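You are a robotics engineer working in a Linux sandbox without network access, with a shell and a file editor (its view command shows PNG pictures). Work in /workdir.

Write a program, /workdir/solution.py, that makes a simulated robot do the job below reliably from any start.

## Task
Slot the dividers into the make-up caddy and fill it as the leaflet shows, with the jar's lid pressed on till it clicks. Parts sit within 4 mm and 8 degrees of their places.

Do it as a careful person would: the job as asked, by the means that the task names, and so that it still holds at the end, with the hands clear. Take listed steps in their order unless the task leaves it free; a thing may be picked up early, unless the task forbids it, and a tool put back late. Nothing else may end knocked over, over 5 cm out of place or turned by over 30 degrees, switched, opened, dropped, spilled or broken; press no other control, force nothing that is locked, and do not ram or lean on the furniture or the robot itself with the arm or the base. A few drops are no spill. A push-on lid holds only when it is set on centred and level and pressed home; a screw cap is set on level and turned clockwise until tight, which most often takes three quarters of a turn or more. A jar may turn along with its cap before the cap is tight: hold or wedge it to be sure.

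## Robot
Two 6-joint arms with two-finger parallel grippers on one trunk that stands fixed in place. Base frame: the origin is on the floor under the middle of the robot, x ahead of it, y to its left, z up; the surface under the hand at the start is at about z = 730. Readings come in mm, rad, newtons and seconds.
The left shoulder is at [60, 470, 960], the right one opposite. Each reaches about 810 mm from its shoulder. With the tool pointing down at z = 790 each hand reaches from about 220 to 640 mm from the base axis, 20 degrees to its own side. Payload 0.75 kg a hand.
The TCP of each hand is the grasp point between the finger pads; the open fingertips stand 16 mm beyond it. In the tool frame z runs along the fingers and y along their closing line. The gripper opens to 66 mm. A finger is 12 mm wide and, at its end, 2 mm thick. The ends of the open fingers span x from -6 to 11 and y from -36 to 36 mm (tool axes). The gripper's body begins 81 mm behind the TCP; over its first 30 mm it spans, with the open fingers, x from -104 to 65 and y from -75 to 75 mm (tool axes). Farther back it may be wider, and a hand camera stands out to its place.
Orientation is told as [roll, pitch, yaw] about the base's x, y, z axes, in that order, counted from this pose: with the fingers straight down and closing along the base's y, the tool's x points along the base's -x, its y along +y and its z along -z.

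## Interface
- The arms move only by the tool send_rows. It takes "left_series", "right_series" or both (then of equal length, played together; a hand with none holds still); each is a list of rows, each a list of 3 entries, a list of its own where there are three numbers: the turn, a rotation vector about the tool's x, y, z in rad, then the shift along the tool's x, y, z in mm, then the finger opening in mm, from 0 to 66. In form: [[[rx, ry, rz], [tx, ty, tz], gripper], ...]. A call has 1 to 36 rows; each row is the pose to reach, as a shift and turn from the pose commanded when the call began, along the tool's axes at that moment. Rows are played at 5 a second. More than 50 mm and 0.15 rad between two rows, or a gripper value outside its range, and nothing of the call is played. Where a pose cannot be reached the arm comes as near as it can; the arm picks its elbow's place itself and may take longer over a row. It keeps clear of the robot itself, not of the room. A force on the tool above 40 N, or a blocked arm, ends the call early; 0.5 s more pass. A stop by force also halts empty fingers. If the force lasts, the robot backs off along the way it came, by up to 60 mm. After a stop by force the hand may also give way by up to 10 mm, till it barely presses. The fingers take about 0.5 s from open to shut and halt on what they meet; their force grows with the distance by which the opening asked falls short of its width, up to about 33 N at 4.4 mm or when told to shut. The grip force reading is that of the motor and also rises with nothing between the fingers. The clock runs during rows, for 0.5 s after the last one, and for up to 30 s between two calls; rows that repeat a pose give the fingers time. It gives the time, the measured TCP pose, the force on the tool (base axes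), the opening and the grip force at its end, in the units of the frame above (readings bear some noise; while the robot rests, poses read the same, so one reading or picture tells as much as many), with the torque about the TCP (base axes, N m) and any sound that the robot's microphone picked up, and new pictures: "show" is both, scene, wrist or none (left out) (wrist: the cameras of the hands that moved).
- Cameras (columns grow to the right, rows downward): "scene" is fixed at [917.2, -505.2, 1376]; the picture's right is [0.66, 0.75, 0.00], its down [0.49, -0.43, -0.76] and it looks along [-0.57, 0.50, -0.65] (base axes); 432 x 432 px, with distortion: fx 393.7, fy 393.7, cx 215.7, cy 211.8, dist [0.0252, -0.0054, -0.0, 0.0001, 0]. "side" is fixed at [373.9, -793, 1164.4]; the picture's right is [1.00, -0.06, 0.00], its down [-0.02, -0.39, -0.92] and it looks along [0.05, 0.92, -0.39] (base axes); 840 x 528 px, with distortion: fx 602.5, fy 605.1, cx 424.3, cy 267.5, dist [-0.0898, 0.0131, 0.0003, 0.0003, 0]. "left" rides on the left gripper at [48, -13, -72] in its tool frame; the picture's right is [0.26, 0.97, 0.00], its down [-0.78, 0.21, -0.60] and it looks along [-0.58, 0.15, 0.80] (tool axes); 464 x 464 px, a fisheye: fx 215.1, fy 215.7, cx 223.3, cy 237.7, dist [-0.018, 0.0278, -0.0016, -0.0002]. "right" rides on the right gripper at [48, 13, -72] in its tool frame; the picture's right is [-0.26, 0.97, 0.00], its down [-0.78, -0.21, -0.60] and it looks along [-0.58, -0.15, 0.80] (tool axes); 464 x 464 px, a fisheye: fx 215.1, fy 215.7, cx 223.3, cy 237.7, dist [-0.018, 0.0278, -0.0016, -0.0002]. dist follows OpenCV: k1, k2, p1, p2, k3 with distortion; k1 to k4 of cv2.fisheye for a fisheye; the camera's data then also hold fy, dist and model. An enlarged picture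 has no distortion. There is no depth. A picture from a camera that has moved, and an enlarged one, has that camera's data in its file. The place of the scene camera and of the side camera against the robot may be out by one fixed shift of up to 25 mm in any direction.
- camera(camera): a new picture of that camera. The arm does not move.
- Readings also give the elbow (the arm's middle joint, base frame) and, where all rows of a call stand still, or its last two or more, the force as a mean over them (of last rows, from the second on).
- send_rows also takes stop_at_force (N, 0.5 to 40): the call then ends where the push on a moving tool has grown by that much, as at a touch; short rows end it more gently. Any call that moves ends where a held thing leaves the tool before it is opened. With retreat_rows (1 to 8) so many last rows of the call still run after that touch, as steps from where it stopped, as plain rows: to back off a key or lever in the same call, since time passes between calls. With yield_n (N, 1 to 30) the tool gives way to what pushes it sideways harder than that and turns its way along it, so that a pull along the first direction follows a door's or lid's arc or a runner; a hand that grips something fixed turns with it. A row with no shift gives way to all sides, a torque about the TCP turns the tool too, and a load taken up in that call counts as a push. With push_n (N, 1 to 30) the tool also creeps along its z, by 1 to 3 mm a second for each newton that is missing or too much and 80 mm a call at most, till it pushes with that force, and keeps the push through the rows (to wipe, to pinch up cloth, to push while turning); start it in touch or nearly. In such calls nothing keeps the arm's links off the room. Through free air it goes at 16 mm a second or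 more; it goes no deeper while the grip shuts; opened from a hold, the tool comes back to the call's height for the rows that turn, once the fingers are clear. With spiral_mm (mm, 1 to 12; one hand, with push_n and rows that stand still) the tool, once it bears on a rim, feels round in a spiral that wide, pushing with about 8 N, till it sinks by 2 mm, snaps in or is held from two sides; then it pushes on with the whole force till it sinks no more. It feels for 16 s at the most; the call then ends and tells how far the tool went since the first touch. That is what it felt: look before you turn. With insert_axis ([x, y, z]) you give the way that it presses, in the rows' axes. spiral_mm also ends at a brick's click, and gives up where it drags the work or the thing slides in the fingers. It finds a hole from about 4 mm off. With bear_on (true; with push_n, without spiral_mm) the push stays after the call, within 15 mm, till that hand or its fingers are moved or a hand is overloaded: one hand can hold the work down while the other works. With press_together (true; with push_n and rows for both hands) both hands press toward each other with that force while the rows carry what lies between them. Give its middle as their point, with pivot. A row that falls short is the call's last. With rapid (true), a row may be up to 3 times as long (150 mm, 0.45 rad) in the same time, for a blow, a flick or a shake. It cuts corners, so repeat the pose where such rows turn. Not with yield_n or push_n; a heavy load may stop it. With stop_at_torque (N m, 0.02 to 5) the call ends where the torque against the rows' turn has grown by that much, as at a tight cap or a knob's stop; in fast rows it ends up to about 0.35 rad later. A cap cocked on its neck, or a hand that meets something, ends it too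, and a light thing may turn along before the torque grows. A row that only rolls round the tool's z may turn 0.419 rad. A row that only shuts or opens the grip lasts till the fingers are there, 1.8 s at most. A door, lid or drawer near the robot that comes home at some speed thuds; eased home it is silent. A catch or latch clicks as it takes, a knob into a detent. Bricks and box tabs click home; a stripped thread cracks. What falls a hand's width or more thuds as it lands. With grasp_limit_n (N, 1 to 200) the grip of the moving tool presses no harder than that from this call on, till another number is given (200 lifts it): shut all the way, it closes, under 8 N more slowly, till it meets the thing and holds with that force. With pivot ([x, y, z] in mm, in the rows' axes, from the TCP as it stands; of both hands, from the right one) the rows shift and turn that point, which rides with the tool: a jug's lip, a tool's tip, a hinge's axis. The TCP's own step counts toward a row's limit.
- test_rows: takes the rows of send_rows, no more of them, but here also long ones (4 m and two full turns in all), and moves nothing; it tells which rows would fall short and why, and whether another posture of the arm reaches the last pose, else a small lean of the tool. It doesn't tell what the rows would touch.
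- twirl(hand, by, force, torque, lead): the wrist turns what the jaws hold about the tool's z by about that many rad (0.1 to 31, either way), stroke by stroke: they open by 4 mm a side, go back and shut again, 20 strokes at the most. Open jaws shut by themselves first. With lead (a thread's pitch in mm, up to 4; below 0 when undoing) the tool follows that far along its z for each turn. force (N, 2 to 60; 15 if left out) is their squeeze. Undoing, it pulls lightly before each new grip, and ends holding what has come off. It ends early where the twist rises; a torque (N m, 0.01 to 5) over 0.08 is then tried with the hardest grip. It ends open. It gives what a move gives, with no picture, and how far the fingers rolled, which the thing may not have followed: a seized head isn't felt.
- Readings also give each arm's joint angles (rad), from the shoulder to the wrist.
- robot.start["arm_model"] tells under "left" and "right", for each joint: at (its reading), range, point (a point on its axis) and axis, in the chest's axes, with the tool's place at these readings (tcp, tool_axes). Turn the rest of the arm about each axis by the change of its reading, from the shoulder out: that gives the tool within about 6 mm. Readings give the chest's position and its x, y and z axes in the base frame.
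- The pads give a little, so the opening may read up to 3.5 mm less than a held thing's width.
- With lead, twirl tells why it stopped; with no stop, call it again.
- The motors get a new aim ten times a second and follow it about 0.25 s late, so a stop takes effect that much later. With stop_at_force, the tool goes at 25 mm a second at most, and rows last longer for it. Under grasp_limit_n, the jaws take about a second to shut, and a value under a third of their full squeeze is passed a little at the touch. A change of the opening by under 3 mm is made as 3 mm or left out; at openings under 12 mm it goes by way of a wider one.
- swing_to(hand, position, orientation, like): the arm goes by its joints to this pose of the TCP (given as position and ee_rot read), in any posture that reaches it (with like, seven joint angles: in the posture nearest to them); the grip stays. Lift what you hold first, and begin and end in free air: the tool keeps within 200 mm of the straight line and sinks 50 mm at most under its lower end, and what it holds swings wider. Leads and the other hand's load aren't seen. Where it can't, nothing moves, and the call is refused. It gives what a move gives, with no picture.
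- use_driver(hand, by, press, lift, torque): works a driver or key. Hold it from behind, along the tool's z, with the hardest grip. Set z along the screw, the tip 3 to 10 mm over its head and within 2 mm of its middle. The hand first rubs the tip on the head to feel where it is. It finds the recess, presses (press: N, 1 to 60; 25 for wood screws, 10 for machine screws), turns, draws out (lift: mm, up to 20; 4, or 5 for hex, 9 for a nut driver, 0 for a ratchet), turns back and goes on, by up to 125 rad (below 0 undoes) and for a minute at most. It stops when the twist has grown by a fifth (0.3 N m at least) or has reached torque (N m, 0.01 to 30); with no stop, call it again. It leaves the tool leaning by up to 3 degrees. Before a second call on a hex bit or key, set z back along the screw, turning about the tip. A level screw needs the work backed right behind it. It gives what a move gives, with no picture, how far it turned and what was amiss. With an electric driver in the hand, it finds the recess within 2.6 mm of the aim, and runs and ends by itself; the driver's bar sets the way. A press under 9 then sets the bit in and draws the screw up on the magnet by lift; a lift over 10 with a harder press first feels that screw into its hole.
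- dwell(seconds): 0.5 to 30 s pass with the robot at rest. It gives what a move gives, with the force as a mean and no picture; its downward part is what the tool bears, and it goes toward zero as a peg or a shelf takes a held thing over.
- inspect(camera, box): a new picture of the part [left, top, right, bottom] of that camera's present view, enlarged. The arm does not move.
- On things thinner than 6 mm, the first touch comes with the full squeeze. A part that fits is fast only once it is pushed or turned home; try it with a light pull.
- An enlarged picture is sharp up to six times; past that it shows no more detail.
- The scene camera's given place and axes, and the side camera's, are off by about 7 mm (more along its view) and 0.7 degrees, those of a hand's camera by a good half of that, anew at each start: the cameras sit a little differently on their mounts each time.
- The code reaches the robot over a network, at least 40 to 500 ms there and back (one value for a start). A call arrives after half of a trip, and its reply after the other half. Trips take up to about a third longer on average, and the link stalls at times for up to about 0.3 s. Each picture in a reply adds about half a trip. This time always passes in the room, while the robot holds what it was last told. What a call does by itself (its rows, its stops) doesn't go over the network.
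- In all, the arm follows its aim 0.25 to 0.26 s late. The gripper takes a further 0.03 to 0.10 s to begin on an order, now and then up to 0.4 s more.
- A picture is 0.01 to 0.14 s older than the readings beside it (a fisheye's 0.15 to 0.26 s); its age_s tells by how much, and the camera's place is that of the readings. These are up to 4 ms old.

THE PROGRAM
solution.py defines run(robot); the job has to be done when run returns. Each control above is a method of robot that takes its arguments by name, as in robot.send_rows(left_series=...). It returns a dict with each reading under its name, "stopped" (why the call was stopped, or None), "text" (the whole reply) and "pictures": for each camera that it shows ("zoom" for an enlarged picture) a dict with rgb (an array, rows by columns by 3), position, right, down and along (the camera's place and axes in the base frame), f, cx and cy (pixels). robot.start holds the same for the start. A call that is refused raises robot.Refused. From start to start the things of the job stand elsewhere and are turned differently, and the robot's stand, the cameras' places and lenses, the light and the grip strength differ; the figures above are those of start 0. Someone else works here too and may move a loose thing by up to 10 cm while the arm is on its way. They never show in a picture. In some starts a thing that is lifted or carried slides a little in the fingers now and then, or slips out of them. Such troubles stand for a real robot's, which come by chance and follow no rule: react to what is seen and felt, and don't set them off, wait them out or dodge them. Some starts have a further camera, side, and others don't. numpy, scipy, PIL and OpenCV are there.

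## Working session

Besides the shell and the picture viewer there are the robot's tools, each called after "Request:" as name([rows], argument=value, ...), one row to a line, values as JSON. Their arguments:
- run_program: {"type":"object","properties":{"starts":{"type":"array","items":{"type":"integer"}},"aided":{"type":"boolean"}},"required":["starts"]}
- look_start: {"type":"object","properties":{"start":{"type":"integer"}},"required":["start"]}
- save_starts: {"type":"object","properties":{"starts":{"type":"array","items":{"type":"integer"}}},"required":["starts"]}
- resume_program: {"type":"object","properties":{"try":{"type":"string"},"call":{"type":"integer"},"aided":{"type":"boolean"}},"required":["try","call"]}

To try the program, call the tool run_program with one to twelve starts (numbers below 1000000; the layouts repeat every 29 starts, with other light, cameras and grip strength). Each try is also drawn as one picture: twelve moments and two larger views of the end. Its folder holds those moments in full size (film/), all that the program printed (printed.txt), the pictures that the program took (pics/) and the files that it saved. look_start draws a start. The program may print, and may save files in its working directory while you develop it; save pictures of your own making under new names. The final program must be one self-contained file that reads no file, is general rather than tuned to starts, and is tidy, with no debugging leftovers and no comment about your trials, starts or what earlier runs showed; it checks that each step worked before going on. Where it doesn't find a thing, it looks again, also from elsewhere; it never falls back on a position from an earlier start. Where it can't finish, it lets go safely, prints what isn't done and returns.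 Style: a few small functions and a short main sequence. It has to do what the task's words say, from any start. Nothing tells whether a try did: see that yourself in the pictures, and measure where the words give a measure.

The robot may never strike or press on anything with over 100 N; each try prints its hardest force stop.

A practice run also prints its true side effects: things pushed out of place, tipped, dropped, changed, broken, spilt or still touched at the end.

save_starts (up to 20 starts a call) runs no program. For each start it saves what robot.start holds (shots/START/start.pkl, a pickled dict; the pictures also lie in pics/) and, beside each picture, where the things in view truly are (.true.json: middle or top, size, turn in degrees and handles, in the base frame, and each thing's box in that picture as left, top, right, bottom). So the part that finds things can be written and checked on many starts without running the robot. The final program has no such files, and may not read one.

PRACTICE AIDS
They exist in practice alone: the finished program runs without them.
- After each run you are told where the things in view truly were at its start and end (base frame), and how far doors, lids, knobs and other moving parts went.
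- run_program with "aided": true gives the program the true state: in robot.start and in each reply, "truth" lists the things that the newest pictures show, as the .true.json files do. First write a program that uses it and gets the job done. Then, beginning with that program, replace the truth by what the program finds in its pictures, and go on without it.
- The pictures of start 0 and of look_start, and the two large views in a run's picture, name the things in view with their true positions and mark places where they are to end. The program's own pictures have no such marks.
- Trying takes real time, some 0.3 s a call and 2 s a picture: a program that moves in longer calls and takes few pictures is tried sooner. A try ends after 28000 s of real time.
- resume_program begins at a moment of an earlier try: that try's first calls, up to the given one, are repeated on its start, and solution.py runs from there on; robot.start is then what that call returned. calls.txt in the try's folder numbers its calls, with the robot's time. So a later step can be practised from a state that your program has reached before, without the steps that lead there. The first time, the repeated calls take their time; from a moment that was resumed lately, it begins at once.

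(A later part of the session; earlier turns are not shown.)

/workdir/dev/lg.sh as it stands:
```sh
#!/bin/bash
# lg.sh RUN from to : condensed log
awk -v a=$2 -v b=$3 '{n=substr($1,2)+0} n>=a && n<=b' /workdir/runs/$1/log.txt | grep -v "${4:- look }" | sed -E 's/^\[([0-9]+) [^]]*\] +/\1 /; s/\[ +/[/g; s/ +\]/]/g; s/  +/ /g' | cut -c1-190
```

View /workdir/view/a.png

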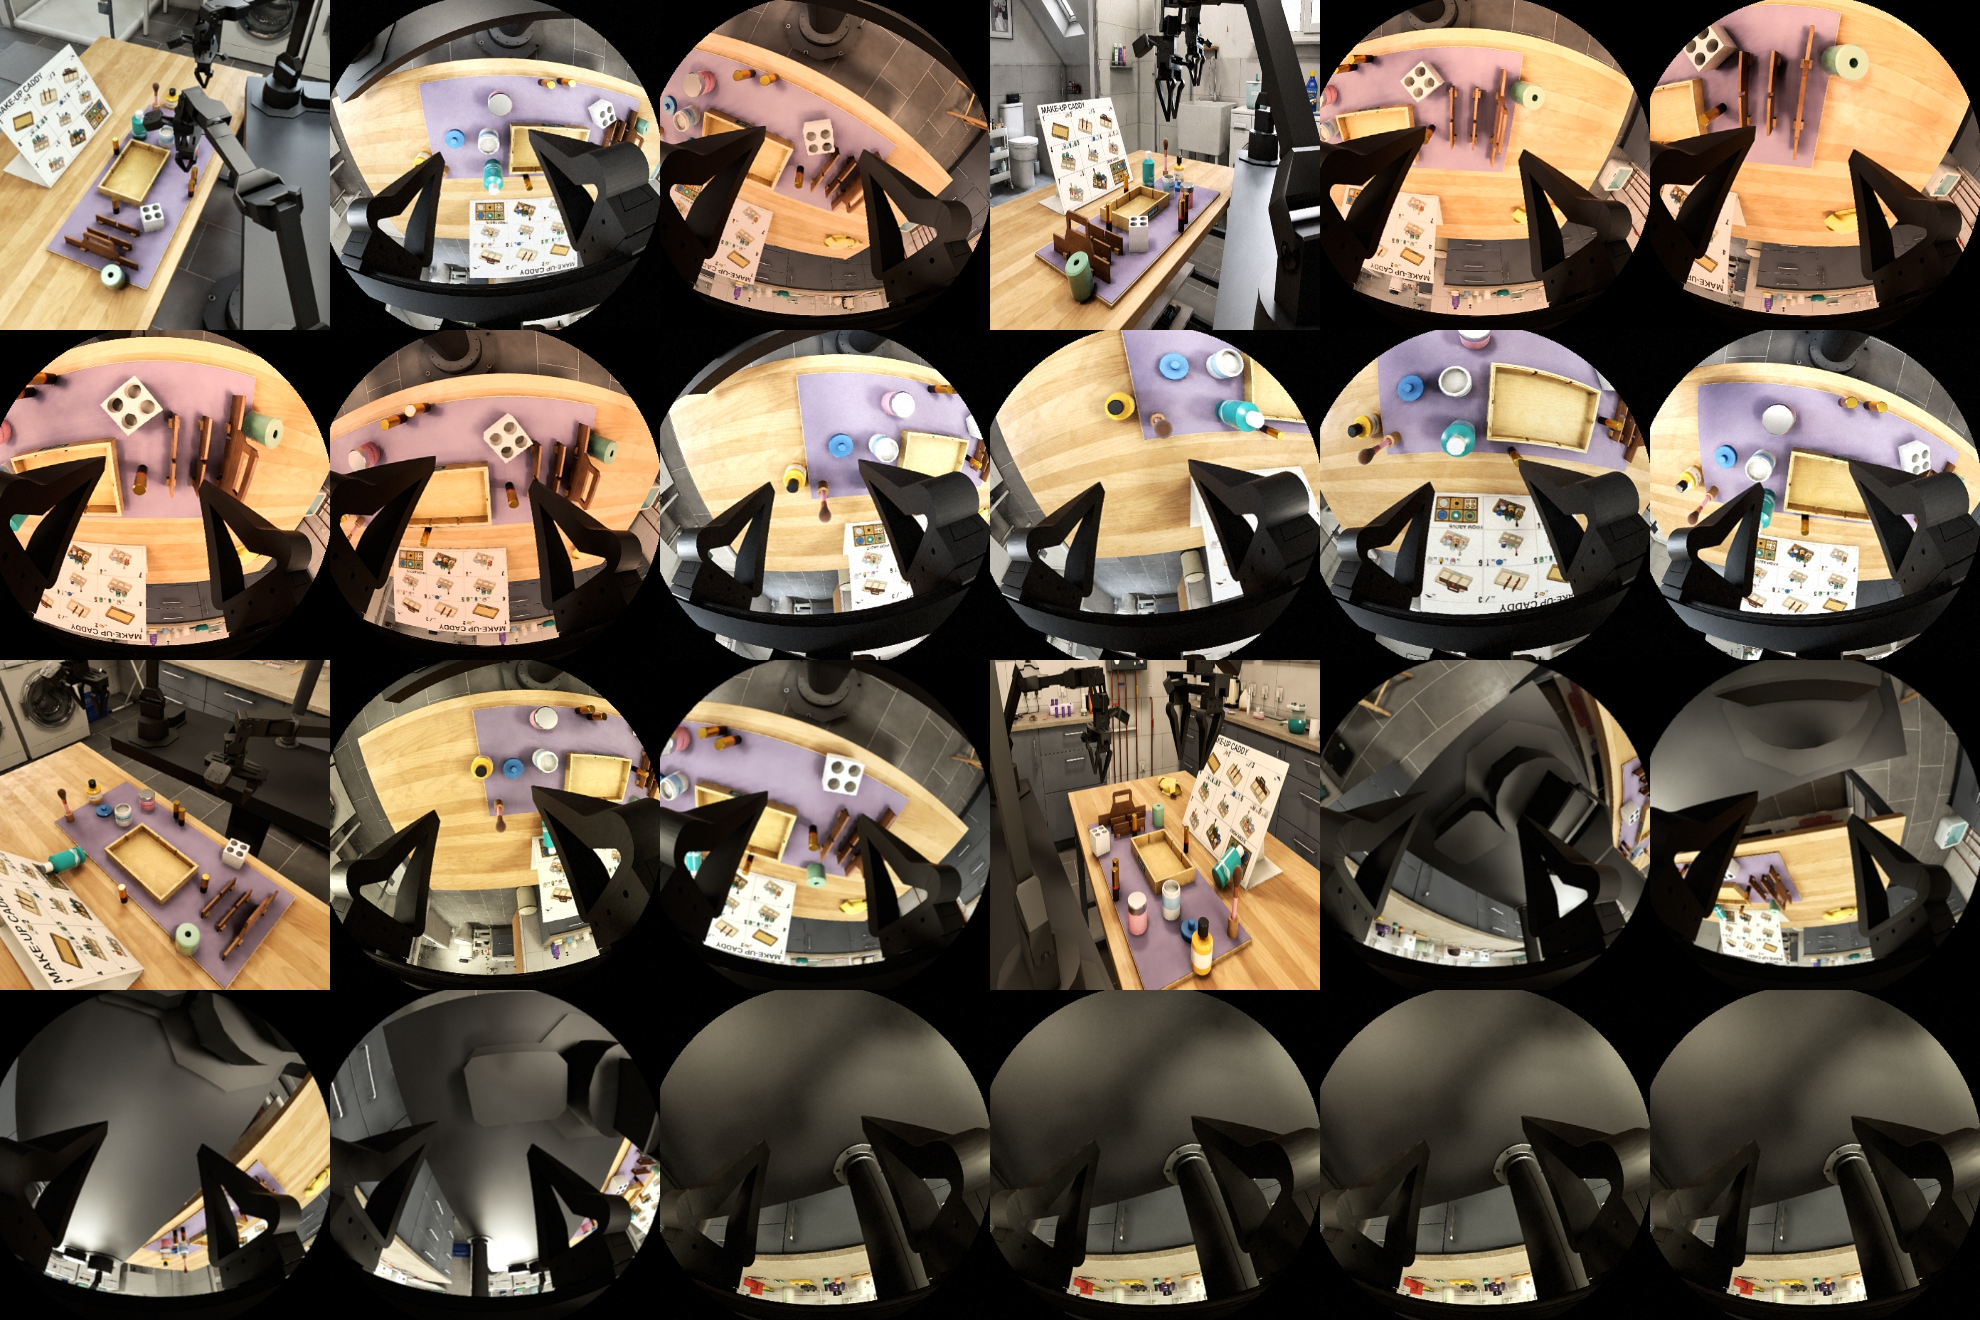

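```bash
cd /workdir/dev; rm ../view/a.png; grep -m1 SURVEY ../runs/015_start105/log.txt | grep -o 'holde[^p]*'; for s in 99 102 105 106 110 97; do echo == $s; grep -E 'TROUBLE|check|SURVEY' ../runs/015_start$s/log.txt | sed -E 's/^\[([0-9]+) [^]]*\] +/\1 /; s/(SURVEY lost [^]]*\]).*/\1/; s/  +/ /g' | cut -c1-100 | head -12; done; ./lg.sh 015_start99 0 2000 zzz | grep -m2 -B9 'has not stayed' | cut -c1-170
```

```text
holde[-353   35   33]t113 
== 99
19 SURVEY lost []
202 TROUBLE the short divider has not stayed in its place
225 check stand [-166. 132.8 -0.1] 0.64/448
225 SURVEY lost []
494 TROUBLE the jar lid has not stayed in its place
517 check short [36.3 46.2 6. ] 0.60/161
517 check pad [82.2 81.8 6. ] 0.42/208
517 SURVEY lost []
525 TROUBLE stopped in row 22 (right hand): the force on the tool passed its limit at 57 N (the read
548 check short [36.6 45.9 6. ] 0.62/165
548 check pad [82.2 81.8 6. ] 0.07/176
548 check pad [181. 9.9 -0. ] 0.03/256
== 102
19 SURVEY lost []
679 check short [42.1 46.2 6. ] 0.50/109
679 check short [-33.9 45.7 6. ] 0.60/90
679 check stand [-71.6 80.1 6. ] 0.58/309
679 check pad [79.1 81.6 6. ] 0.23/144
679 check colog [ 4.1 10.7 6. ] 0.65/424
679 check pad [194.4 -0.5 -0. ] 0.01/313
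679 check pad [78.5 81.8 6. ] 0.23/136
697 check short [41.9 46.3 6. ] 0.49/198
697 check short [-34.1 45.7 6. ] 0.59/137
697 check pad [194.4 -0.5 -0. ] 0.00/617
697 check pad [78.5 81.8 6. ] 0.28/252
== 105
19 SURVEY lost []
404 TROUBLE the blusher brush has not stayed in its place
427 check handl [ 6.5 49.5 6. ] 0.64/467
427 check stand [-71.7 83.3 6. ] 0.52/329
427 check pad [80.4 85.4 6. ] 0.47/140
427 SURVEY lost []
461 TROUBLE the lipstick holder cannot be made out
484 check pad [80.5 85.5 6. ] 0.38/123
484 SURVEY lost []
500 TROUBLE the lipstick holder cannot be made out
523 check pad [80.5 85.6 6. ] 0.50/135
523 SURVEY lost []
== 106
21 SURVEY lost []
253 TROUBLE the brush stand is not where it was
275 check stand [-182.7 166.1 0.2] 0.43/160
275 SURVEY lost []
697 check short [40.7 52.1 6. ] 0.64/131
697 check short [-35.3 51.2 6. ] 0.50/79
697 check stand [-75.4 85.9 6. ] 0.53/390
697 SURVEY lost []
== 110
19 SURVEY lost []
317 TROUBLE the lipstick holder is not where it was
339 check stand [-75.5 81.6 6. ] 0.51/319
339 check holde [-230.9 -129.9 0. ] 0.13/361
339 check pad [80.7 80.9 6. ] 0.43/158
339 SURVEY lost []
881 check short [41.9 45.7 6. ] 0.60/107
881 check short [-34.1 45.8 6. ] 0.59/84
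881 check stand [-73.3 82.4 6. ] 0.61/319
881 check pad [81.2 81.4 6. ] 0.44/149
881 SURVEY lost []
== 97
19 SURVEY lost []
452 TROUBLE stopped in row 7 (right hand): the held thing left the tool; the commanded pose is now t
476 check handl [15. 53.2 6. ] 0.63/378
476 check stand [-62.4 86.8 6. ] 0.58/346
476 check pad [90.5 90.4 6. ] 0.63/132
476 check colog [390.8 117.8 -10. ] 0.11/344
476 check cream [ 224.3 -118.4 -0. ] 0.44/178
476 check cream [90.6 19. 6. ] 0.18/312
476 SURVEY lost []
649 TROUBLE no hand can get at the gold lipstick
672 check short [53.3 53.6 6. ] 0.51/124
672 check short [-22.7 52.8 6. ] 0.57/83
197 look r 0.90/269 [0.2 -0. -0.2][-0. 0. 0.] 
198 look l zoom 0.93/315 [-0. 0.1 0.1][-0. -0. -0.] 
198 exam 0.67/60 0.85/125 [0.4 0.4 -0.5][-0. -0.4 0.4] part at [37. 46.5 6.3] tilt [-0.2 -0.1] yaw 90.3
198 HOME True
199 r 3r at [36.8 26.4 35.6] off [-0.4 0.4 -0.2][0.1 0. 0.] F [-6.8 -8.7 4.4] w 20.2
200 r 10r at [39. 25.7 82.9] off [0.9 -0.7 -2.6][-0. -0.2 -0.4] F [1.9 3.3 -5.2] w 20.2
201 look r 0.74/720 [-0.2 0.3 0.3][0.1 -0.1 -0.] short 0.48/144 stand 0.52/104
202 look l zoom 0.87/512 [0. 0.1 0.1][-0. 0. 0.] 
202 exam 0.58/117 0.69/135 [0.7 1.6 -1.5][1.6 -1. 0.1] part at [37.3 47.5 4.8] tilt [-1.2 -1.7] yaw 90.3
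202 TROUBLE the short divider has not stayed in its place
--
488 r 4r at [75.5 80.9 90.1] off [-0. -0.7 -0.2][-0.2 0. 0.3] F [13.2 8.7 0.4] w 16.6
489 look r 0.58/489 [-0.1 -0.1 0.1][-0. 0. -0.] handl 0.36/79 pad 0.32/150
490 look l zoom 0.62/332 [0. 0. 0.][-0. -0. 0.] pad 0.29/145
490 exam 0.78/151 0.91/194 [-0.1 0. -0.][0. 0.1 -0.] part at [75.1 81.2 58.4] tilt [0. -0.2] yaw -0.1
491 r 3r at [76. 80.1 89.4] off [0.6 -1.4 -1.][-0.2 0. 0.2] F [9.3 6.6 -1.7] w 33.6
492 r 6r at [75.6 77.6 116.9] off [-0.4 -2.4 -2.5][-0.6 0.1 0.5] F [-1.3 -0.2 -6.4] w 33.6
493 look r 0.70/718 [0.3 0.1 -0.1][0. -0. -0.] handl 0.44/121 pad 0.33/123
494 look l zoom 0.76/566 [0. 0. -0.][0. -0. -0.] pad 0.28/123
494 exam 0.87/155 0.92/246 [0. -0. 0.1][-0. 0.1 -0.] part at [75.3 81.2 58.5] tilt [0.1 -0.2] yaw -0.1
494 TROUBLE the jar lid has not stayed in its place
```

```bash
cd /workdir; ls; wc -l src/*.py
```

```text
dev
pics
runs
shots
solution.py
src
start0
view
  253 src/a_geometry.py
   60 src/b_parts.py
  151 src/c_vision.py
  183 src/d_search.py
  199 src/e_arm.py
  214 src/f_plan.py
  200 src/g_bench.py
  216 src/h_skills.py
   65 src/i_main.py
 1541 total
```

```bash
cd /workdir; cat src/a_*.py src/b_*.py src/c_*.py
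```

```text
"""Builds the make-up caddy in the leaflet's order, guided by the two hand cameras.

All poses are 4x4 matrices in mm. The parts' shapes are fitted to the edges in the
pictures; this gives where the parts are and where the hands truly are.
"""
import copy
import itertools
import time
from collections import namedtuple
from contextlib import suppress
from functools import cache, cached_property

import cv2
import numpy as np
from numpy.linalg import norm
from scipy.linalg import block_diag
from scipy.spatial import ConvexHull
from scipy.spatial.transform import Rotation

DEG = np.pi / 180
UP = np.array([0.0, 0.0, 1.0])
DOWN = np.diag([-1.0, 1.0, -1.0, 1.0])
DICE = np.random.default_rng(0)


# ---------------------------------------------------------------- poses

def pose(rot=np.eye(3), at=(0, 0, 0)):
    """One pose, or a stack of them."""
    matrix = np.zeros(np.broadcast_shapes(np.shape(rot)[:-2], np.shape(at)[:-1]) + (4, 4))
    matrix[..., :3, :3], matrix[..., :3, 3], matrix[..., 3, 3] = rot, at, 1
    return matrix


def vector(*parts):
    return np.stack(np.broadcast_arrays(*parts), -1).astype(float)


def turn(x=0.0, y=0.0, z=0.0):
    angles = vector(x, y, z)
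    return pose(Rotation.from_rotvec(angles.reshape(-1, 3)).as_matrix().reshape(angles.shape + (3,)))


def shift(x=0.0, y=0.0, z=0.0):
    return pose(at=vector(x, y, z))


def inverse(matrix):
    return np.linalg.inv(matrix)


def apply(matrix, points):
    origin = matrix[..., None, :3, 3] if np.ndim(points) > 1 else matrix[..., :3, 3]
    return points @ np.swapaxes(matrix[..., :3, :3], -1, -2) + origin


def nudged(matrix, step):
    """The pose after a shift step[:3] and a turn step[3:] about its own origin."""
    return pose((turn(*step.T[3:]) @ matrix)[..., :3, :3], matrix[..., :3, 3] + step[..., :3])


def offset(start, end):
    """The step that nudges start into end."""
    rot = Rotation.from_matrix(end[:3, :3] @ start[:3, :3].T)
    return np.r_[end[:3, 3] - start[:3, 3], rot.as_rotvec()]


def unit(vectors):
    return vectors / (norm(vectors, axis=-1, keepdims=True) + 1e-12)


def spread(mm, degrees, frame=np.eye(4)):
    """The covariance of a pose, from its standard deviations along a frame's axes."""
    axes = np.kron(np.eye(2), frame[:3, :3])
    return axes @ np.diag(np.r_[np.ones(3) * mm, np.ones(3) * degrees * DEG] ** 2) @ axes.T


# ---------------------------------------------------------------- solids

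def along_lines(lines, step):
    """Evenly spaced points on line segments, and the lines' directions there."""
    spans = lines[:, 1] - lines[:, 0]
    counts = np.round(norm(spans, axis=1) / step).astype(int)
    which = np.repeat(np.arange(len(lines)), counts)
    share = (np.arange(len(which)) - (np.cumsum(counts) - counts)[which] + 0.5) / counts[which]
    return lines[which, 0] + share[:, None] * spans[which], unit(spans)[which]


class Block:
    """A convex solid with flat faces."""

    def __init__(self, corners, colour):
        self.corners, self.colour = np.unique(np.array(corners, float), axis=0), colour
        planes = np.unique(ConvexHull(self.corners).equations.round(6), axis=0)
        self.normals, self.levels = planes[:, :3], planes[:, 3]
        on = np.abs(self.corners @ self.normals.T + self.levels) < 0.01
        pairs = itertools.combinations(range(len(on)), 2)
        self.lines = self.corners[[[a, b] for a, b in pairs if (on[a] & on[b]).sum() > 1], :]

    def gap(self, points):
        return (self.normals @ points.T + self.levels[:, None]).max(0)

    def hit(self, eye, rays):
        """Where rays enter the solid (inf for a miss), and the surface normals there."""
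        slope = self.normals @ rays.T + 1e-12
        depth = -(self.normals @ eye + self.levels)[:, None] / slope
        entries = np.where(slope < 0, depth, -np.inf)
        enter, leave = entries.max(0), np.where(slope > 0, depth, np.inf).min(0)
        return np.where((0 < enter) & (enter < leave), enter, np.inf), self.normals[entries.argmax(0)]

    def outline(self, eye, step):
        return along_lines(self.lines, step)


class Drum:
    """An upright cylinder or cut cone."""

    def __init__(self, r0, z0, r1, z1, colour, x=0.0, y=0.0):
        self.rings, self.colour, self.axis = ((r0, z0), (r1, z1)), colour, np.array([x, y, 0.0])
        self.z0, self.z1, self.taper = z0, z1, (r1 - r0) / (z1 - z0)
        self.waist = r0 - self.taper * z0
        self.corners = np.vstack([self.ring(r, z, np.arange(4) * np.pi / 2) for r, z in self.rings])

    def ring(self, radius, z, angles):
        return self.axis + np.stack([radius * np.cos(angles), radius * np.sin(angles), z + 0 * angles], 1)

    def gap(self, points):
        x, y, z = (points - self.axis).T
        side = (np.hypot(x, y) - self.waist - self.taper * z) / np.hypot(1, self.taper)
        return np.maximum(side, np.maximum(self.z0 - z, z - self.z1))

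    def hit(self, eye, rays):
        eye, (x, y, z) = eye - self.axis, rays.T
        wide = self.waist + self.taper * eye[2]
        a = x * x + y * y - (self.taper * z) ** 2 + 1e-12
        b = eye[0] * x + eye[1] * y - wide * self.taper * z
        root = b * b - a * (eye[0] ** 2 + eye[1] ** 2 - wide ** 2)
        depth = (-b - np.sqrt(np.abs(root))) / a
        level = eye[2] + depth * z
        normals = unit(np.stack([eye[0] + depth * x, eye[1] + depth * y,
                                 -self.taper * (self.waist + self.taper * level)], 1))
        depth[(root < 0) | (depth < 0) | (level < self.z0) | (level > self.z1)] = np.inf
        for (radius, end), facing in zip(self.rings, (-1, 1)):
            if facing * (eye[2] - end) > 0:
                far = (end - eye[2]) / (z + 1e-12)
                on = (far > 0) & (np.hypot(eye[0] + far * x, eye[1] + far * y) < radius)
                depth[on], normals[on] = far[on], facing * UP
        return depth, normals

    def outline(self, eye, step):
        pieces = []
        for radius, z in self.rings:
            angles = np.linspace(0, 2 * np.pi, int(2 * np.pi * radius / step) + 3, endpoint=False)
            pieces.append((self.ring(radius, z, angles), self.ring(1, 0, angles + np.pi / 2) - self.axis))
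        x, y, z = eye - self.axis
        grazing = (self.waist + self.taper * z) / (np.hypot(x, y) + 1e-9)
        if abs(grazing) < 1:
            angles = np.arctan2(y, x) + np.arccos(grazing) * np.array([-1, 1])
            pieces.append(along_lines(np.stack([self.ring(r, z, angles) for r, z in self.rings], 1), step))
        return [np.vstack(part) for part in zip(*pieces)]


def box(xs, ys, zs, colour):
    return Block(list(itertools.product(xs, ys, zs)), colour)


def plate(outline, ys, colour):
    return Block([(x, y, z) for x, z in outline for y in ys], colour)


def lathe(colour, *profile):
    """Drums along a profile of (radius, height) points."""
    return [Drum(*low, *high, colour) for low, high in zip(profile, profile[1:]) if high[1] > low[1]]


class Thing:
    """A rigid body: its solids, where it is believed to be, and how sure that is."""

    clicked = False

    def __init__(self, name, solids, at=np.eye(4)):
        self.name, self.solids, self.pose, self.cov = name, solids, at, spread(1, 1)
        corners = np.vstack([solid.corners for solid in solids])
        self.low, self.high = corners.min(0), corners.max(0)
        self.middle, self.radius = (self.low + self.high) / 2, norm(self.high - self.low) / 2

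    def centre(self):
        return apply(self.pose, self.middle)

    def moved(self, at, cov=None):
        twin = copy.copy(self)
        twin.pose, twin.cov = at, cov
        return twin

    @cached_property
    def skin(self):
        """Scattered points on the surface in random order, their normals and their colours."""
        found = []
        for eye in self.middle + 3 * self.radius * unit(DICE.normal(size=(40, 3))):
            rays = unit(DICE.uniform(self.low, self.high, (40, 3)) - eye)
            depth, colours, normals, _ = trace([self.moved(pose())], eye, rays)
            found.append(np.stack([eye + depth[:, None] * rays, normals, colours], 1)[depth < np.inf])
        return DICE.permutation(np.vstack(found)).transpose(1, 0, 2)

    @cached_property
    def feelers(self):
        """Points that stand for the thing in tests for collisions."""
        points = np.vstack([solid.corners for solid in self.solids]
                           + [solid.outline(UP, 4)[0] for solid in self.solids] + [self.skin[0]])
        return points[np.unique(points // (5 + self.radius / 9), axis=0, return_index=True)[1]]

    def corners(self):
        return apply(self.pose, np.array(list(itertools.product(*zip(self.low, self.high)))))


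def clearance(points, things, limit=20.0):
    """The least gap between each set of points and any of the things, up to a limit."""
    columns = np.ascontiguousarray(points.reshape(-1, 3).T)
    gaps = np.full(columns.shape[1], limit)
    for thing in things:
        low, high = thing.corners().min(0) - limit, thing.corners().max(0) + limit
        near = np.flatnonzero(((columns > low[:, None]) & (columns < high[:, None])).all(0))
        local = (columns.T[near] - thing.pose[:3, 3]) @ thing.pose[:3, :3]
        for solid in thing.solids if len(near) else ():
            gaps[near] = np.minimum(gaps[near], solid.gap(local))
    return gaps.reshape(points.shape[:-1]).min(-1)


def trace(things, eye, rays):
    """For each ray: the depth, colour, normal and identity of the first solid that it meets."""
    depth, which = np.full(len(rays), np.inf), np.zeros(len(rays), int)
    colours, normals = np.full(rays.shape, 90.0), np.zeros(rays.shape)
    for thing in things:
        towards = thing.centre() - eye
        clear = towards @ towards - thing.radius ** 2
        near = np.flatnonzero(rays @ towards > np.sqrt(clear)) if clear > 0 else np.arange(len(rays))
        rot = thing.pose[:3, :3]
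        local_eye, local_rays = (eye - thing.pose[:3, 3]) @ rot, rays[near] @ rot
        for solid in thing.solids if len(near) else ():
            far, facing = solid.hit(local_eye, local_rays)
            first = far < depth[near]
            hits = near[first]
            depth[hits], colours[hits], which[hits] = far[first], solid.colour, id(solid)
            normals[hits] = facing[first] @ rot.T
    return depth, colours, normals, which


def dropped(thing, poses, ground):
    """The poses, raised or lowered till the thing rests on what is under it."""
    sky = 1e5 * UP
    lines = (apply(poses, thing.feelers) - sky).reshape(-1, 3)
    free = np.minimum(trace(ground, sky, unit(lines))[0] - norm(lines, axis=1), 1000)
    return shift(z=-free.reshape(poses.shape[:-2] + (-1,)).min(-1)) @ poses


# ---------------------------------------------------------------- the kit

PURPLE, BEECH, PINE, WALNUT = (172, 149, 186), (240, 200, 150), (240, 195, 130), (160, 100, 68)
WHITE, BLACK, GREY, GOLD, RED = (255, 245, 248), (28, 24, 26), (112, 105, 100), (210, 140, 50), (220, 55, 45)
MINT, TEAL, YELLOW, PINK = (188, 215, 196), (80, 192, 198), (250, 195, 70), (235, 140, 160)
BLUE, SKY, COPPER, SILVER, OAK = (108, 168, 235), (185, 208, 245), (205, 110, 75), (235, 226, 232), (215, 150, 95)
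WELLS = [(14.5, 14.5), (-14.5, 14.5), (14.5, -14.5), (-14.5, -14.5)]

SHAPES = {
    "table": [box((-700, 700), (-200, 560), (-40, -10), BEECH)],
    "trunk": [box((-200, 178), (-610, 610), (775, 833), (60, 60, 60))],
    "board": [box((-360, 360), (-160, 160), (-10, -0.2), BEECH), box((-358, 358), (-158, 158), (-0.2, 0), PURPLE)],
    "socket": [Drum(14, 0, 14, 35, OAK, 325, 115)],
    "rack": [box((x + 3.2 * s, x + 9 * s), (y - 8, y + 8), (0, 12), OAK)
             for x in (-218, -268, -318) for y in (-55, 55) for s in (-1, 1)],
    "leaflet": [Block([(x, y + d, z) for x in (-210, 210) for y, z in ((0, 0), (140, 263)) for d in (0, 3)], WHITE)],
    "tray": [box((-112, 112), (-68, 68), (0, 6), (245, 210, 148))]
    + [box((-120, 120), (68 * s, 76 * s), (0, 32), PINE) for s in (-1, 1)]
    + [box((112 * s, 120 * s), (-68, 68), (0, 32), PINE) for s in (-1, 1)],
    "short divider": [box((-71, 71), (-2.5, 2.5), (0, 18), WALNUT)]
    + [box((3.5 * s, 71 * s), (-2.5, 2.5), (18, 36), WALNUT) for s in (-1, 1)],
    "handle divider": [box(xs, (-3, 3), (0, 18), WALNUT) for xs in ((-115, -41), (-35, 35), (41, 115))]
    + [box((-115, 115), (-3, 3), (18, 36), WALNUT),
       plate([(-60, 36), (60, 36), (46, 62), (-46, 62)], (-3, 3), WALNUT),
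       plate([(-46, 82), (46, 82), (46, 90), (40, 96), (-40, 96), (-46, 90)], (-3, 3), WALNUT)]
    + [box((34 * s, 46 * s), (-3, 3), (62, 82), WALNUT) for s in (-1, 1)],
    "cotton pad jar": lathe(WHITE, (25.5, 0), (27, 1.5), (27, 24)) + lathe(SKY, (27, 24), (27, 48))
    + lathe(WHITE, (27, 48), (27, 52), (24.9, 52), (24.9, 58)) + lathe((218, 210, 210), (21.9, 58), (21.9, 58.05)),
    "toner bottle": lathe(TEAL, (25.5, 0), (27, 1.5), (27, 88), (13, 98)) + lathe(WHITE, (13, 98), (13, 116.5), (11.5, 118)),
    "brush stand": lathe((150, 180, 155), (27, 0), (28, 1), (28, 53), (25, 56)) + lathe(MINT, (25, 56), (25, 56.05))
    + lathe((40, 65, 45), (7, 56), (7, 56.1)),
    "jar lid": lathe(BLUE, (28, 0), (28, 11.5), (26.5, 13), (9, 13), (9, 25), (7, 27)),
    "blusher brush": lathe(PINK, (6, 0), (6, 78)) + lathe(COPPER, (6.2, 78), (7.4, 100))
    + lathe((130, 80, 55), (7.4, 100), (13, 118), (10.5, 130), (5, 135)),
    "cold cream jar": lathe(PINK, (25, 0), (27.2, 2), (27.2, 42)) + lathe(SILVER, (27.5, 42), (27.5, 56), (25.5, 58)),
    "cologne bottle": lathe(YELLOW, (23.5, 0), (26, 2.5), (26, 14)) + lathe(WHITE, (26, 14), (26, 40.3))
    + lathe(YELLOW, (26, 40.3), (26, 49.5), (20.5, 57.5), (8.5, 60), (8.5, 63)) + lathe(BLACK, (13, 62.5), (13, 82), (11, 84)),
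    "lipstick holder": [box((-29, 29), (-29, 29), (0, 52), WHITE)]
    + [Drum(10.7, 52, 10.7, 52.05, GREY, x, y) for x, y in WELLS],
    "gold lipstick": lathe(BLACK, (10, 0), (10, 30)) + lathe(RED, (10, 30), (10, 34))
    + lathe(GOLD, (10, 34), (10, 68.5), (8.5, 70)),
}
STABLE = [name for name in SHAPES if "divider" not in name and name != "blusher brush"]


def fingers(*openings):
    """The pointed ends of both fingers, in the tool frame; for two openings, the room that they sweep."""
    corners = [*itertools.product((-1.7, 8.2), (0.2, 2), [15.9]), *itertools.product((-19, 18.3), (4.8, 23.3), [-34])]
    return [Block([(x, s * (y + gap / 2), z) for x, y, z in corners for gap in openings], BLACK) for s in (-1, 1)]


def palm(opening, side):
    """The rest of the gripper, in the tool frame."""
    knuckle = [(-21, -33), (20, -33), (26, -42), (26, -52), (19, -70), (-21, -70), (-29, -52), (-29, -42)]
    return [plate(knuckle, (s * (opening / 2 + 5), s * (opening / 2 + 29)), BLACK) for s in (-1, 1)] + [
        box((-28, 28), (-76, 76), (-97, -70), BLACK), box((-36, 26), (-26, 26), (-215, -97), BLACK),
        plate([(-36, -105), (-36, -135), (-75, -135), (-115, -114), (-104, -92)], (-22, 22), BLACK),
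        box((28, 65), (side * -26, 0), (-94, -69), BLACK)]


# ---------------------------------------------------------------- fitting shapes to pictures

TONES = np.array([[0.2, 0.35, 0.1], [0.8, -0.8, 0.0], [0.4, 0.4, -0.8]], np.float32)
Match = namedtuple("Match", "share count cov")


def shaded(colours, normals):
    return colours * (0.62 + 0.38 * normals[..., 2:])


def brightened(rgb):
    gain = 225 / max(np.percentile(rgb[::4, ::4], 99), 10)
    return rgb if gain < 1.2 else cv2.bilateralFilter(cv2.convertScaleAbs(rgb, alpha=gain), 7, 9 * gain, 2)


class View:
    """A picture, its lens, the camera's believed pose, and the things that ride in the camera's frame."""

    def __init__(self, picture, at, cov, riders=()):
        self.rgb, self.pose, self.cov, self.riders = brightened(picture["rgb"]), at, cov, riders
        self.focal = np.array([picture["f"], picture.get("fy", picture["f"])])
        self.middle = np.array([picture["cx"], picture["cy"]]) - 0.5
        self.fisheye = picture.get("model") == "fisheye"
        self.angles = np.linspace(0, 1.45, 3000)
        self.radii = np.tan(self.angles)
        if self.fisheye:
            self.radii = self.angles * np.polyval([*picture["dist"][::-1], 1], self.angles ** 2)

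    def project(self, points):
        local = (points - self.pose[:3, 3]) @ self.pose[:3, :3]
        off = np.hypot(local[..., 0], local[..., 1]) + 1e-9
        radius = np.interp(np.arctan2(off, local[..., 2]), self.angles, self.radii)
        return self.middle + self.focal * local[..., :2] * (radius / off)[..., None]

    def rays(self, pixels):
        flat = (pixels - self.middle) / self.focal
        angle = np.interp(norm(flat, axis=-1, keepdims=True), self.radii, self.angles)
        return np.concatenate([unit(flat) * np.sin(angle), np.cos(angle)], -1) @ self.pose[:3, :3].T

    def shows(self, pixels, margin=4):
        size = np.array(self.rgb.shape[1::-1])
        inside = ((pixels > margin) & (pixels < size - 1 - margin)).all(-1)
        return inside & (norm(pixels - self.middle, axis=-1) < 1.12 * self.focal[0] - margin) if self.fisheye else inside

    def sample(self, image, pixels):
        return cv2.remap(image, pixels.astype(np.float32), None, cv2.INTER_LINEAR, borderMode=cv2.BORDER_REPLICATE)

    def expect(self, things, pixels):
        """The depth, shaded colour and solid that each pixel should show."""
        things = things + [rider.moved(self.pose @ rider.pose) for rider in self.riders]
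        depth, colours, normals, which = trace(things, self.pose[:3, 3], self.rays(pixels.reshape(-1, 2)))
        return depth, shaded(colours, normals), which


class Edges:
    """The edges that some things should show in a view, and the picture's contrast across each."""

    def __init__(self, view, things, others, reach):
        eye, pieces = view.pose[:3, 3], []
        for index, thing in enumerate(things):
            local_eye = apply(inverse(thing.pose), eye)
            step = max(5 * norm(local_eye - thing.middle) / view.focal[0], thing.radius / 25)
            for solid in thing.solids:
                local, tangents = solid.outline(local_eye, step)
                pieces.append((local, apply(thing.pose, local), tangents @ thing.pose[:3, :3].T,
                               np.full(len(local), index), np.full(len(local), id(solid))))
        local, points, tangents, owner, solid = (np.concatenate(part) for part in zip(*pieces))
        pixels = view.project(points)
        across = unit(view.project(points + 0.2 * tangents) - pixels)[:, ::-1] * (1, -1)
        keep = np.flatnonzero(view.shows(pixels))
        probes = pixels[keep] + np.array([0, -0.8, 0.8])[:, None, None] * across[keep]
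        depth, colour, which = view.expect(things + others, probes)
        colour, which = colour.reshape(3, -1, 3), which.reshape(3, -1)
        change = (colour[2] - colour[1]) @ TONES.T
        seen = ((depth[:len(keep)] > norm(points[keep] - eye, axis=1) - 1) & (norm(change, axis=1) > 32)
                & (which[1:] == solid[keep]).any(0))
        keep = keep[seen]
        self.view, self.local, self.owner = view, local[keep], owner[keep]
        self.pixels, self.across = pixels[keep], across[keep]
        self.grain = 0.3 * view.focal[0] / norm(points[keep] - eye, axis=1)
        mirrors = [id(solid) for thing in things for solid in thing.solids if solid.colour == SILVER]
        self.find_peaks(unit(change[seen]), np.isin(solid[keep], mirrors), reach)

    def find_peaks(self, expected, mirrored, reach):
        """Finds, across each edge, the colour steps of the expected kind; on bare metal, of any kind."""
        steps = np.arange(-reach - 2, reach + 2.1, 0.5)
        self.places, self.strength = np.zeros((2, len(expected), len(steps) - 6))
        if not len(expected):
            return
        spots = self.pixels[:, None] + steps[:, None] * self.across[:, None]
        along, image = self.across[:, None, ::-1] * (1, -1), self.view.rgb.astype(np.float32)
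        profile = sum(self.view.sample(image, spots + k * along) for k in (-1.2, 0, 1.2)) @ TONES.T / 3
        slope = (profile[:, 4:] + profile[:, 3:-1] - profile[:, 1:-3] - profile[:, :-4]) / 2
        size = norm(slope, axis=2)
        alike = np.where(mirrored[:, None], 0.7, np.einsum("nsc,nc->ns", unit(slope), expected)[:, 1:-1])
        before, here, after = size[:, :-2], size[:, 1:-1], size[:, 2:]
        peak = (here > before) & (here >= after) & (here > 7) & (alike > 0.1) & self.view.shows(spots[:, 3:-3], 2)
        self.places = steps[3:-3] + 0.25 * peak * (after - before) / np.maximum(2 * here - before - after, 1e-6)
        self.strength = peak * (0.3 + 0.7 * alike) * here / (here + 25)

    def match(self, things, blur):
        """The edges' world points, how many pixels each is off its best peak, and that peak's weight."""
        poses = np.array([thing.pose for thing in things])[self.owner]
        points = np.einsum("nij,nj->ni", poses[:, :3, :3], self.local) + poses[:, :3, 3]
        misses = self.places - ((self.view.project(points) - self.pixels) * self.across).sum(1)[:, None]
        weights = self.strength * np.exp(-0.5 * (misses / np.hypot(blur, self.grain)[:, None]) ** 2)
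        best = np.arange(len(points)), weights.argmax(1)
        return points, misses[best], weights[best]

    def equations(self, things, blur):
        """How each edge's miss changes with its thing's pose and with the camera's."""
        points, misses, weights = self.match(things, blur)
        moved = self.view.project(points[:, None] + 0.1 * np.eye(3)) - self.view.project(points)[:, None]
        slope = 10 * np.einsum("nkc,nc->nk", moved, self.across)
        origins = np.array([thing.pose[:3, 3] for thing in things])[self.owner]
        by_thing = np.hstack([slope, np.cross(points - origins, slope)])
        by_camera = -np.hstack([slope, np.cross(points - self.view.pose[:3, 3], slope)])
        return by_thing, by_camera, misses, weights


def fit(views, things, others, blurs=(6, 2.5, 1.2)):
    """Moves cameras and things, within their covariances, till the edges agree with the pictures.

    Returns for each of them the share of its edges that were found, their number, and its new covariance.
    """
    bodies = things + views
    believed, size = [body.pose for body in bodies], 6 * len(bodies)
    prior = np.zeros((size, size))
    for i, body in enumerate(bodies):
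        prior[6 * i:6 * i + 6, 6 * i:6 * i + 6] = inverse(body.cov)
    for blur in blurs:
        all_edges = [Edges(view, things, others, np.ceil(2.5 * blur)) for view in views]
        for shrink in (1, 0.85, 0.7, 0.6):
            info = prior.copy()
            pull = prior @ np.concatenate([offset(body.pose, at) for body, at in zip(bodies, believed)])
            for i, edges in enumerate(all_edges):
                by_thing, by_camera, misses, weights = edges.equations(things, blur * shrink)
                rows = np.zeros((len(misses), len(bodies), 6))
                rows[np.arange(len(misses)), edges.owner], rows[:, len(things) + i] = by_thing, by_camera
                rows, weights = rows.reshape(-1, size), weights / np.hypot(blur * shrink, edges.grain) ** 2
                info += rows.T @ (rows * weights[:, None])
                pull += rows.T @ (weights * misses)
            for body, step in zip(bodies, np.linalg.solve(info, pull).reshape(-1, 6)):
                body.pose = nudged(body.pose, step)
    found = np.concatenate([edges.match(things, 0.9)[2] > 0.12 for edges in all_edges])
    owners = np.vstack([vector(edges.owner, len(things) + i) for i, edges in enumerate(all_edges)])
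    own, cov = [found[(owners == i).any(1)] for i in range(len(bodies))], inverse(info)
    return {body: Match(own[i].sum() / (len(own[i]) + 1), len(own[i]), cov[6 * i:6 * i + 6, 6 * i:6 * i + 6])
            for i, body in enumerate(bodies)}
```

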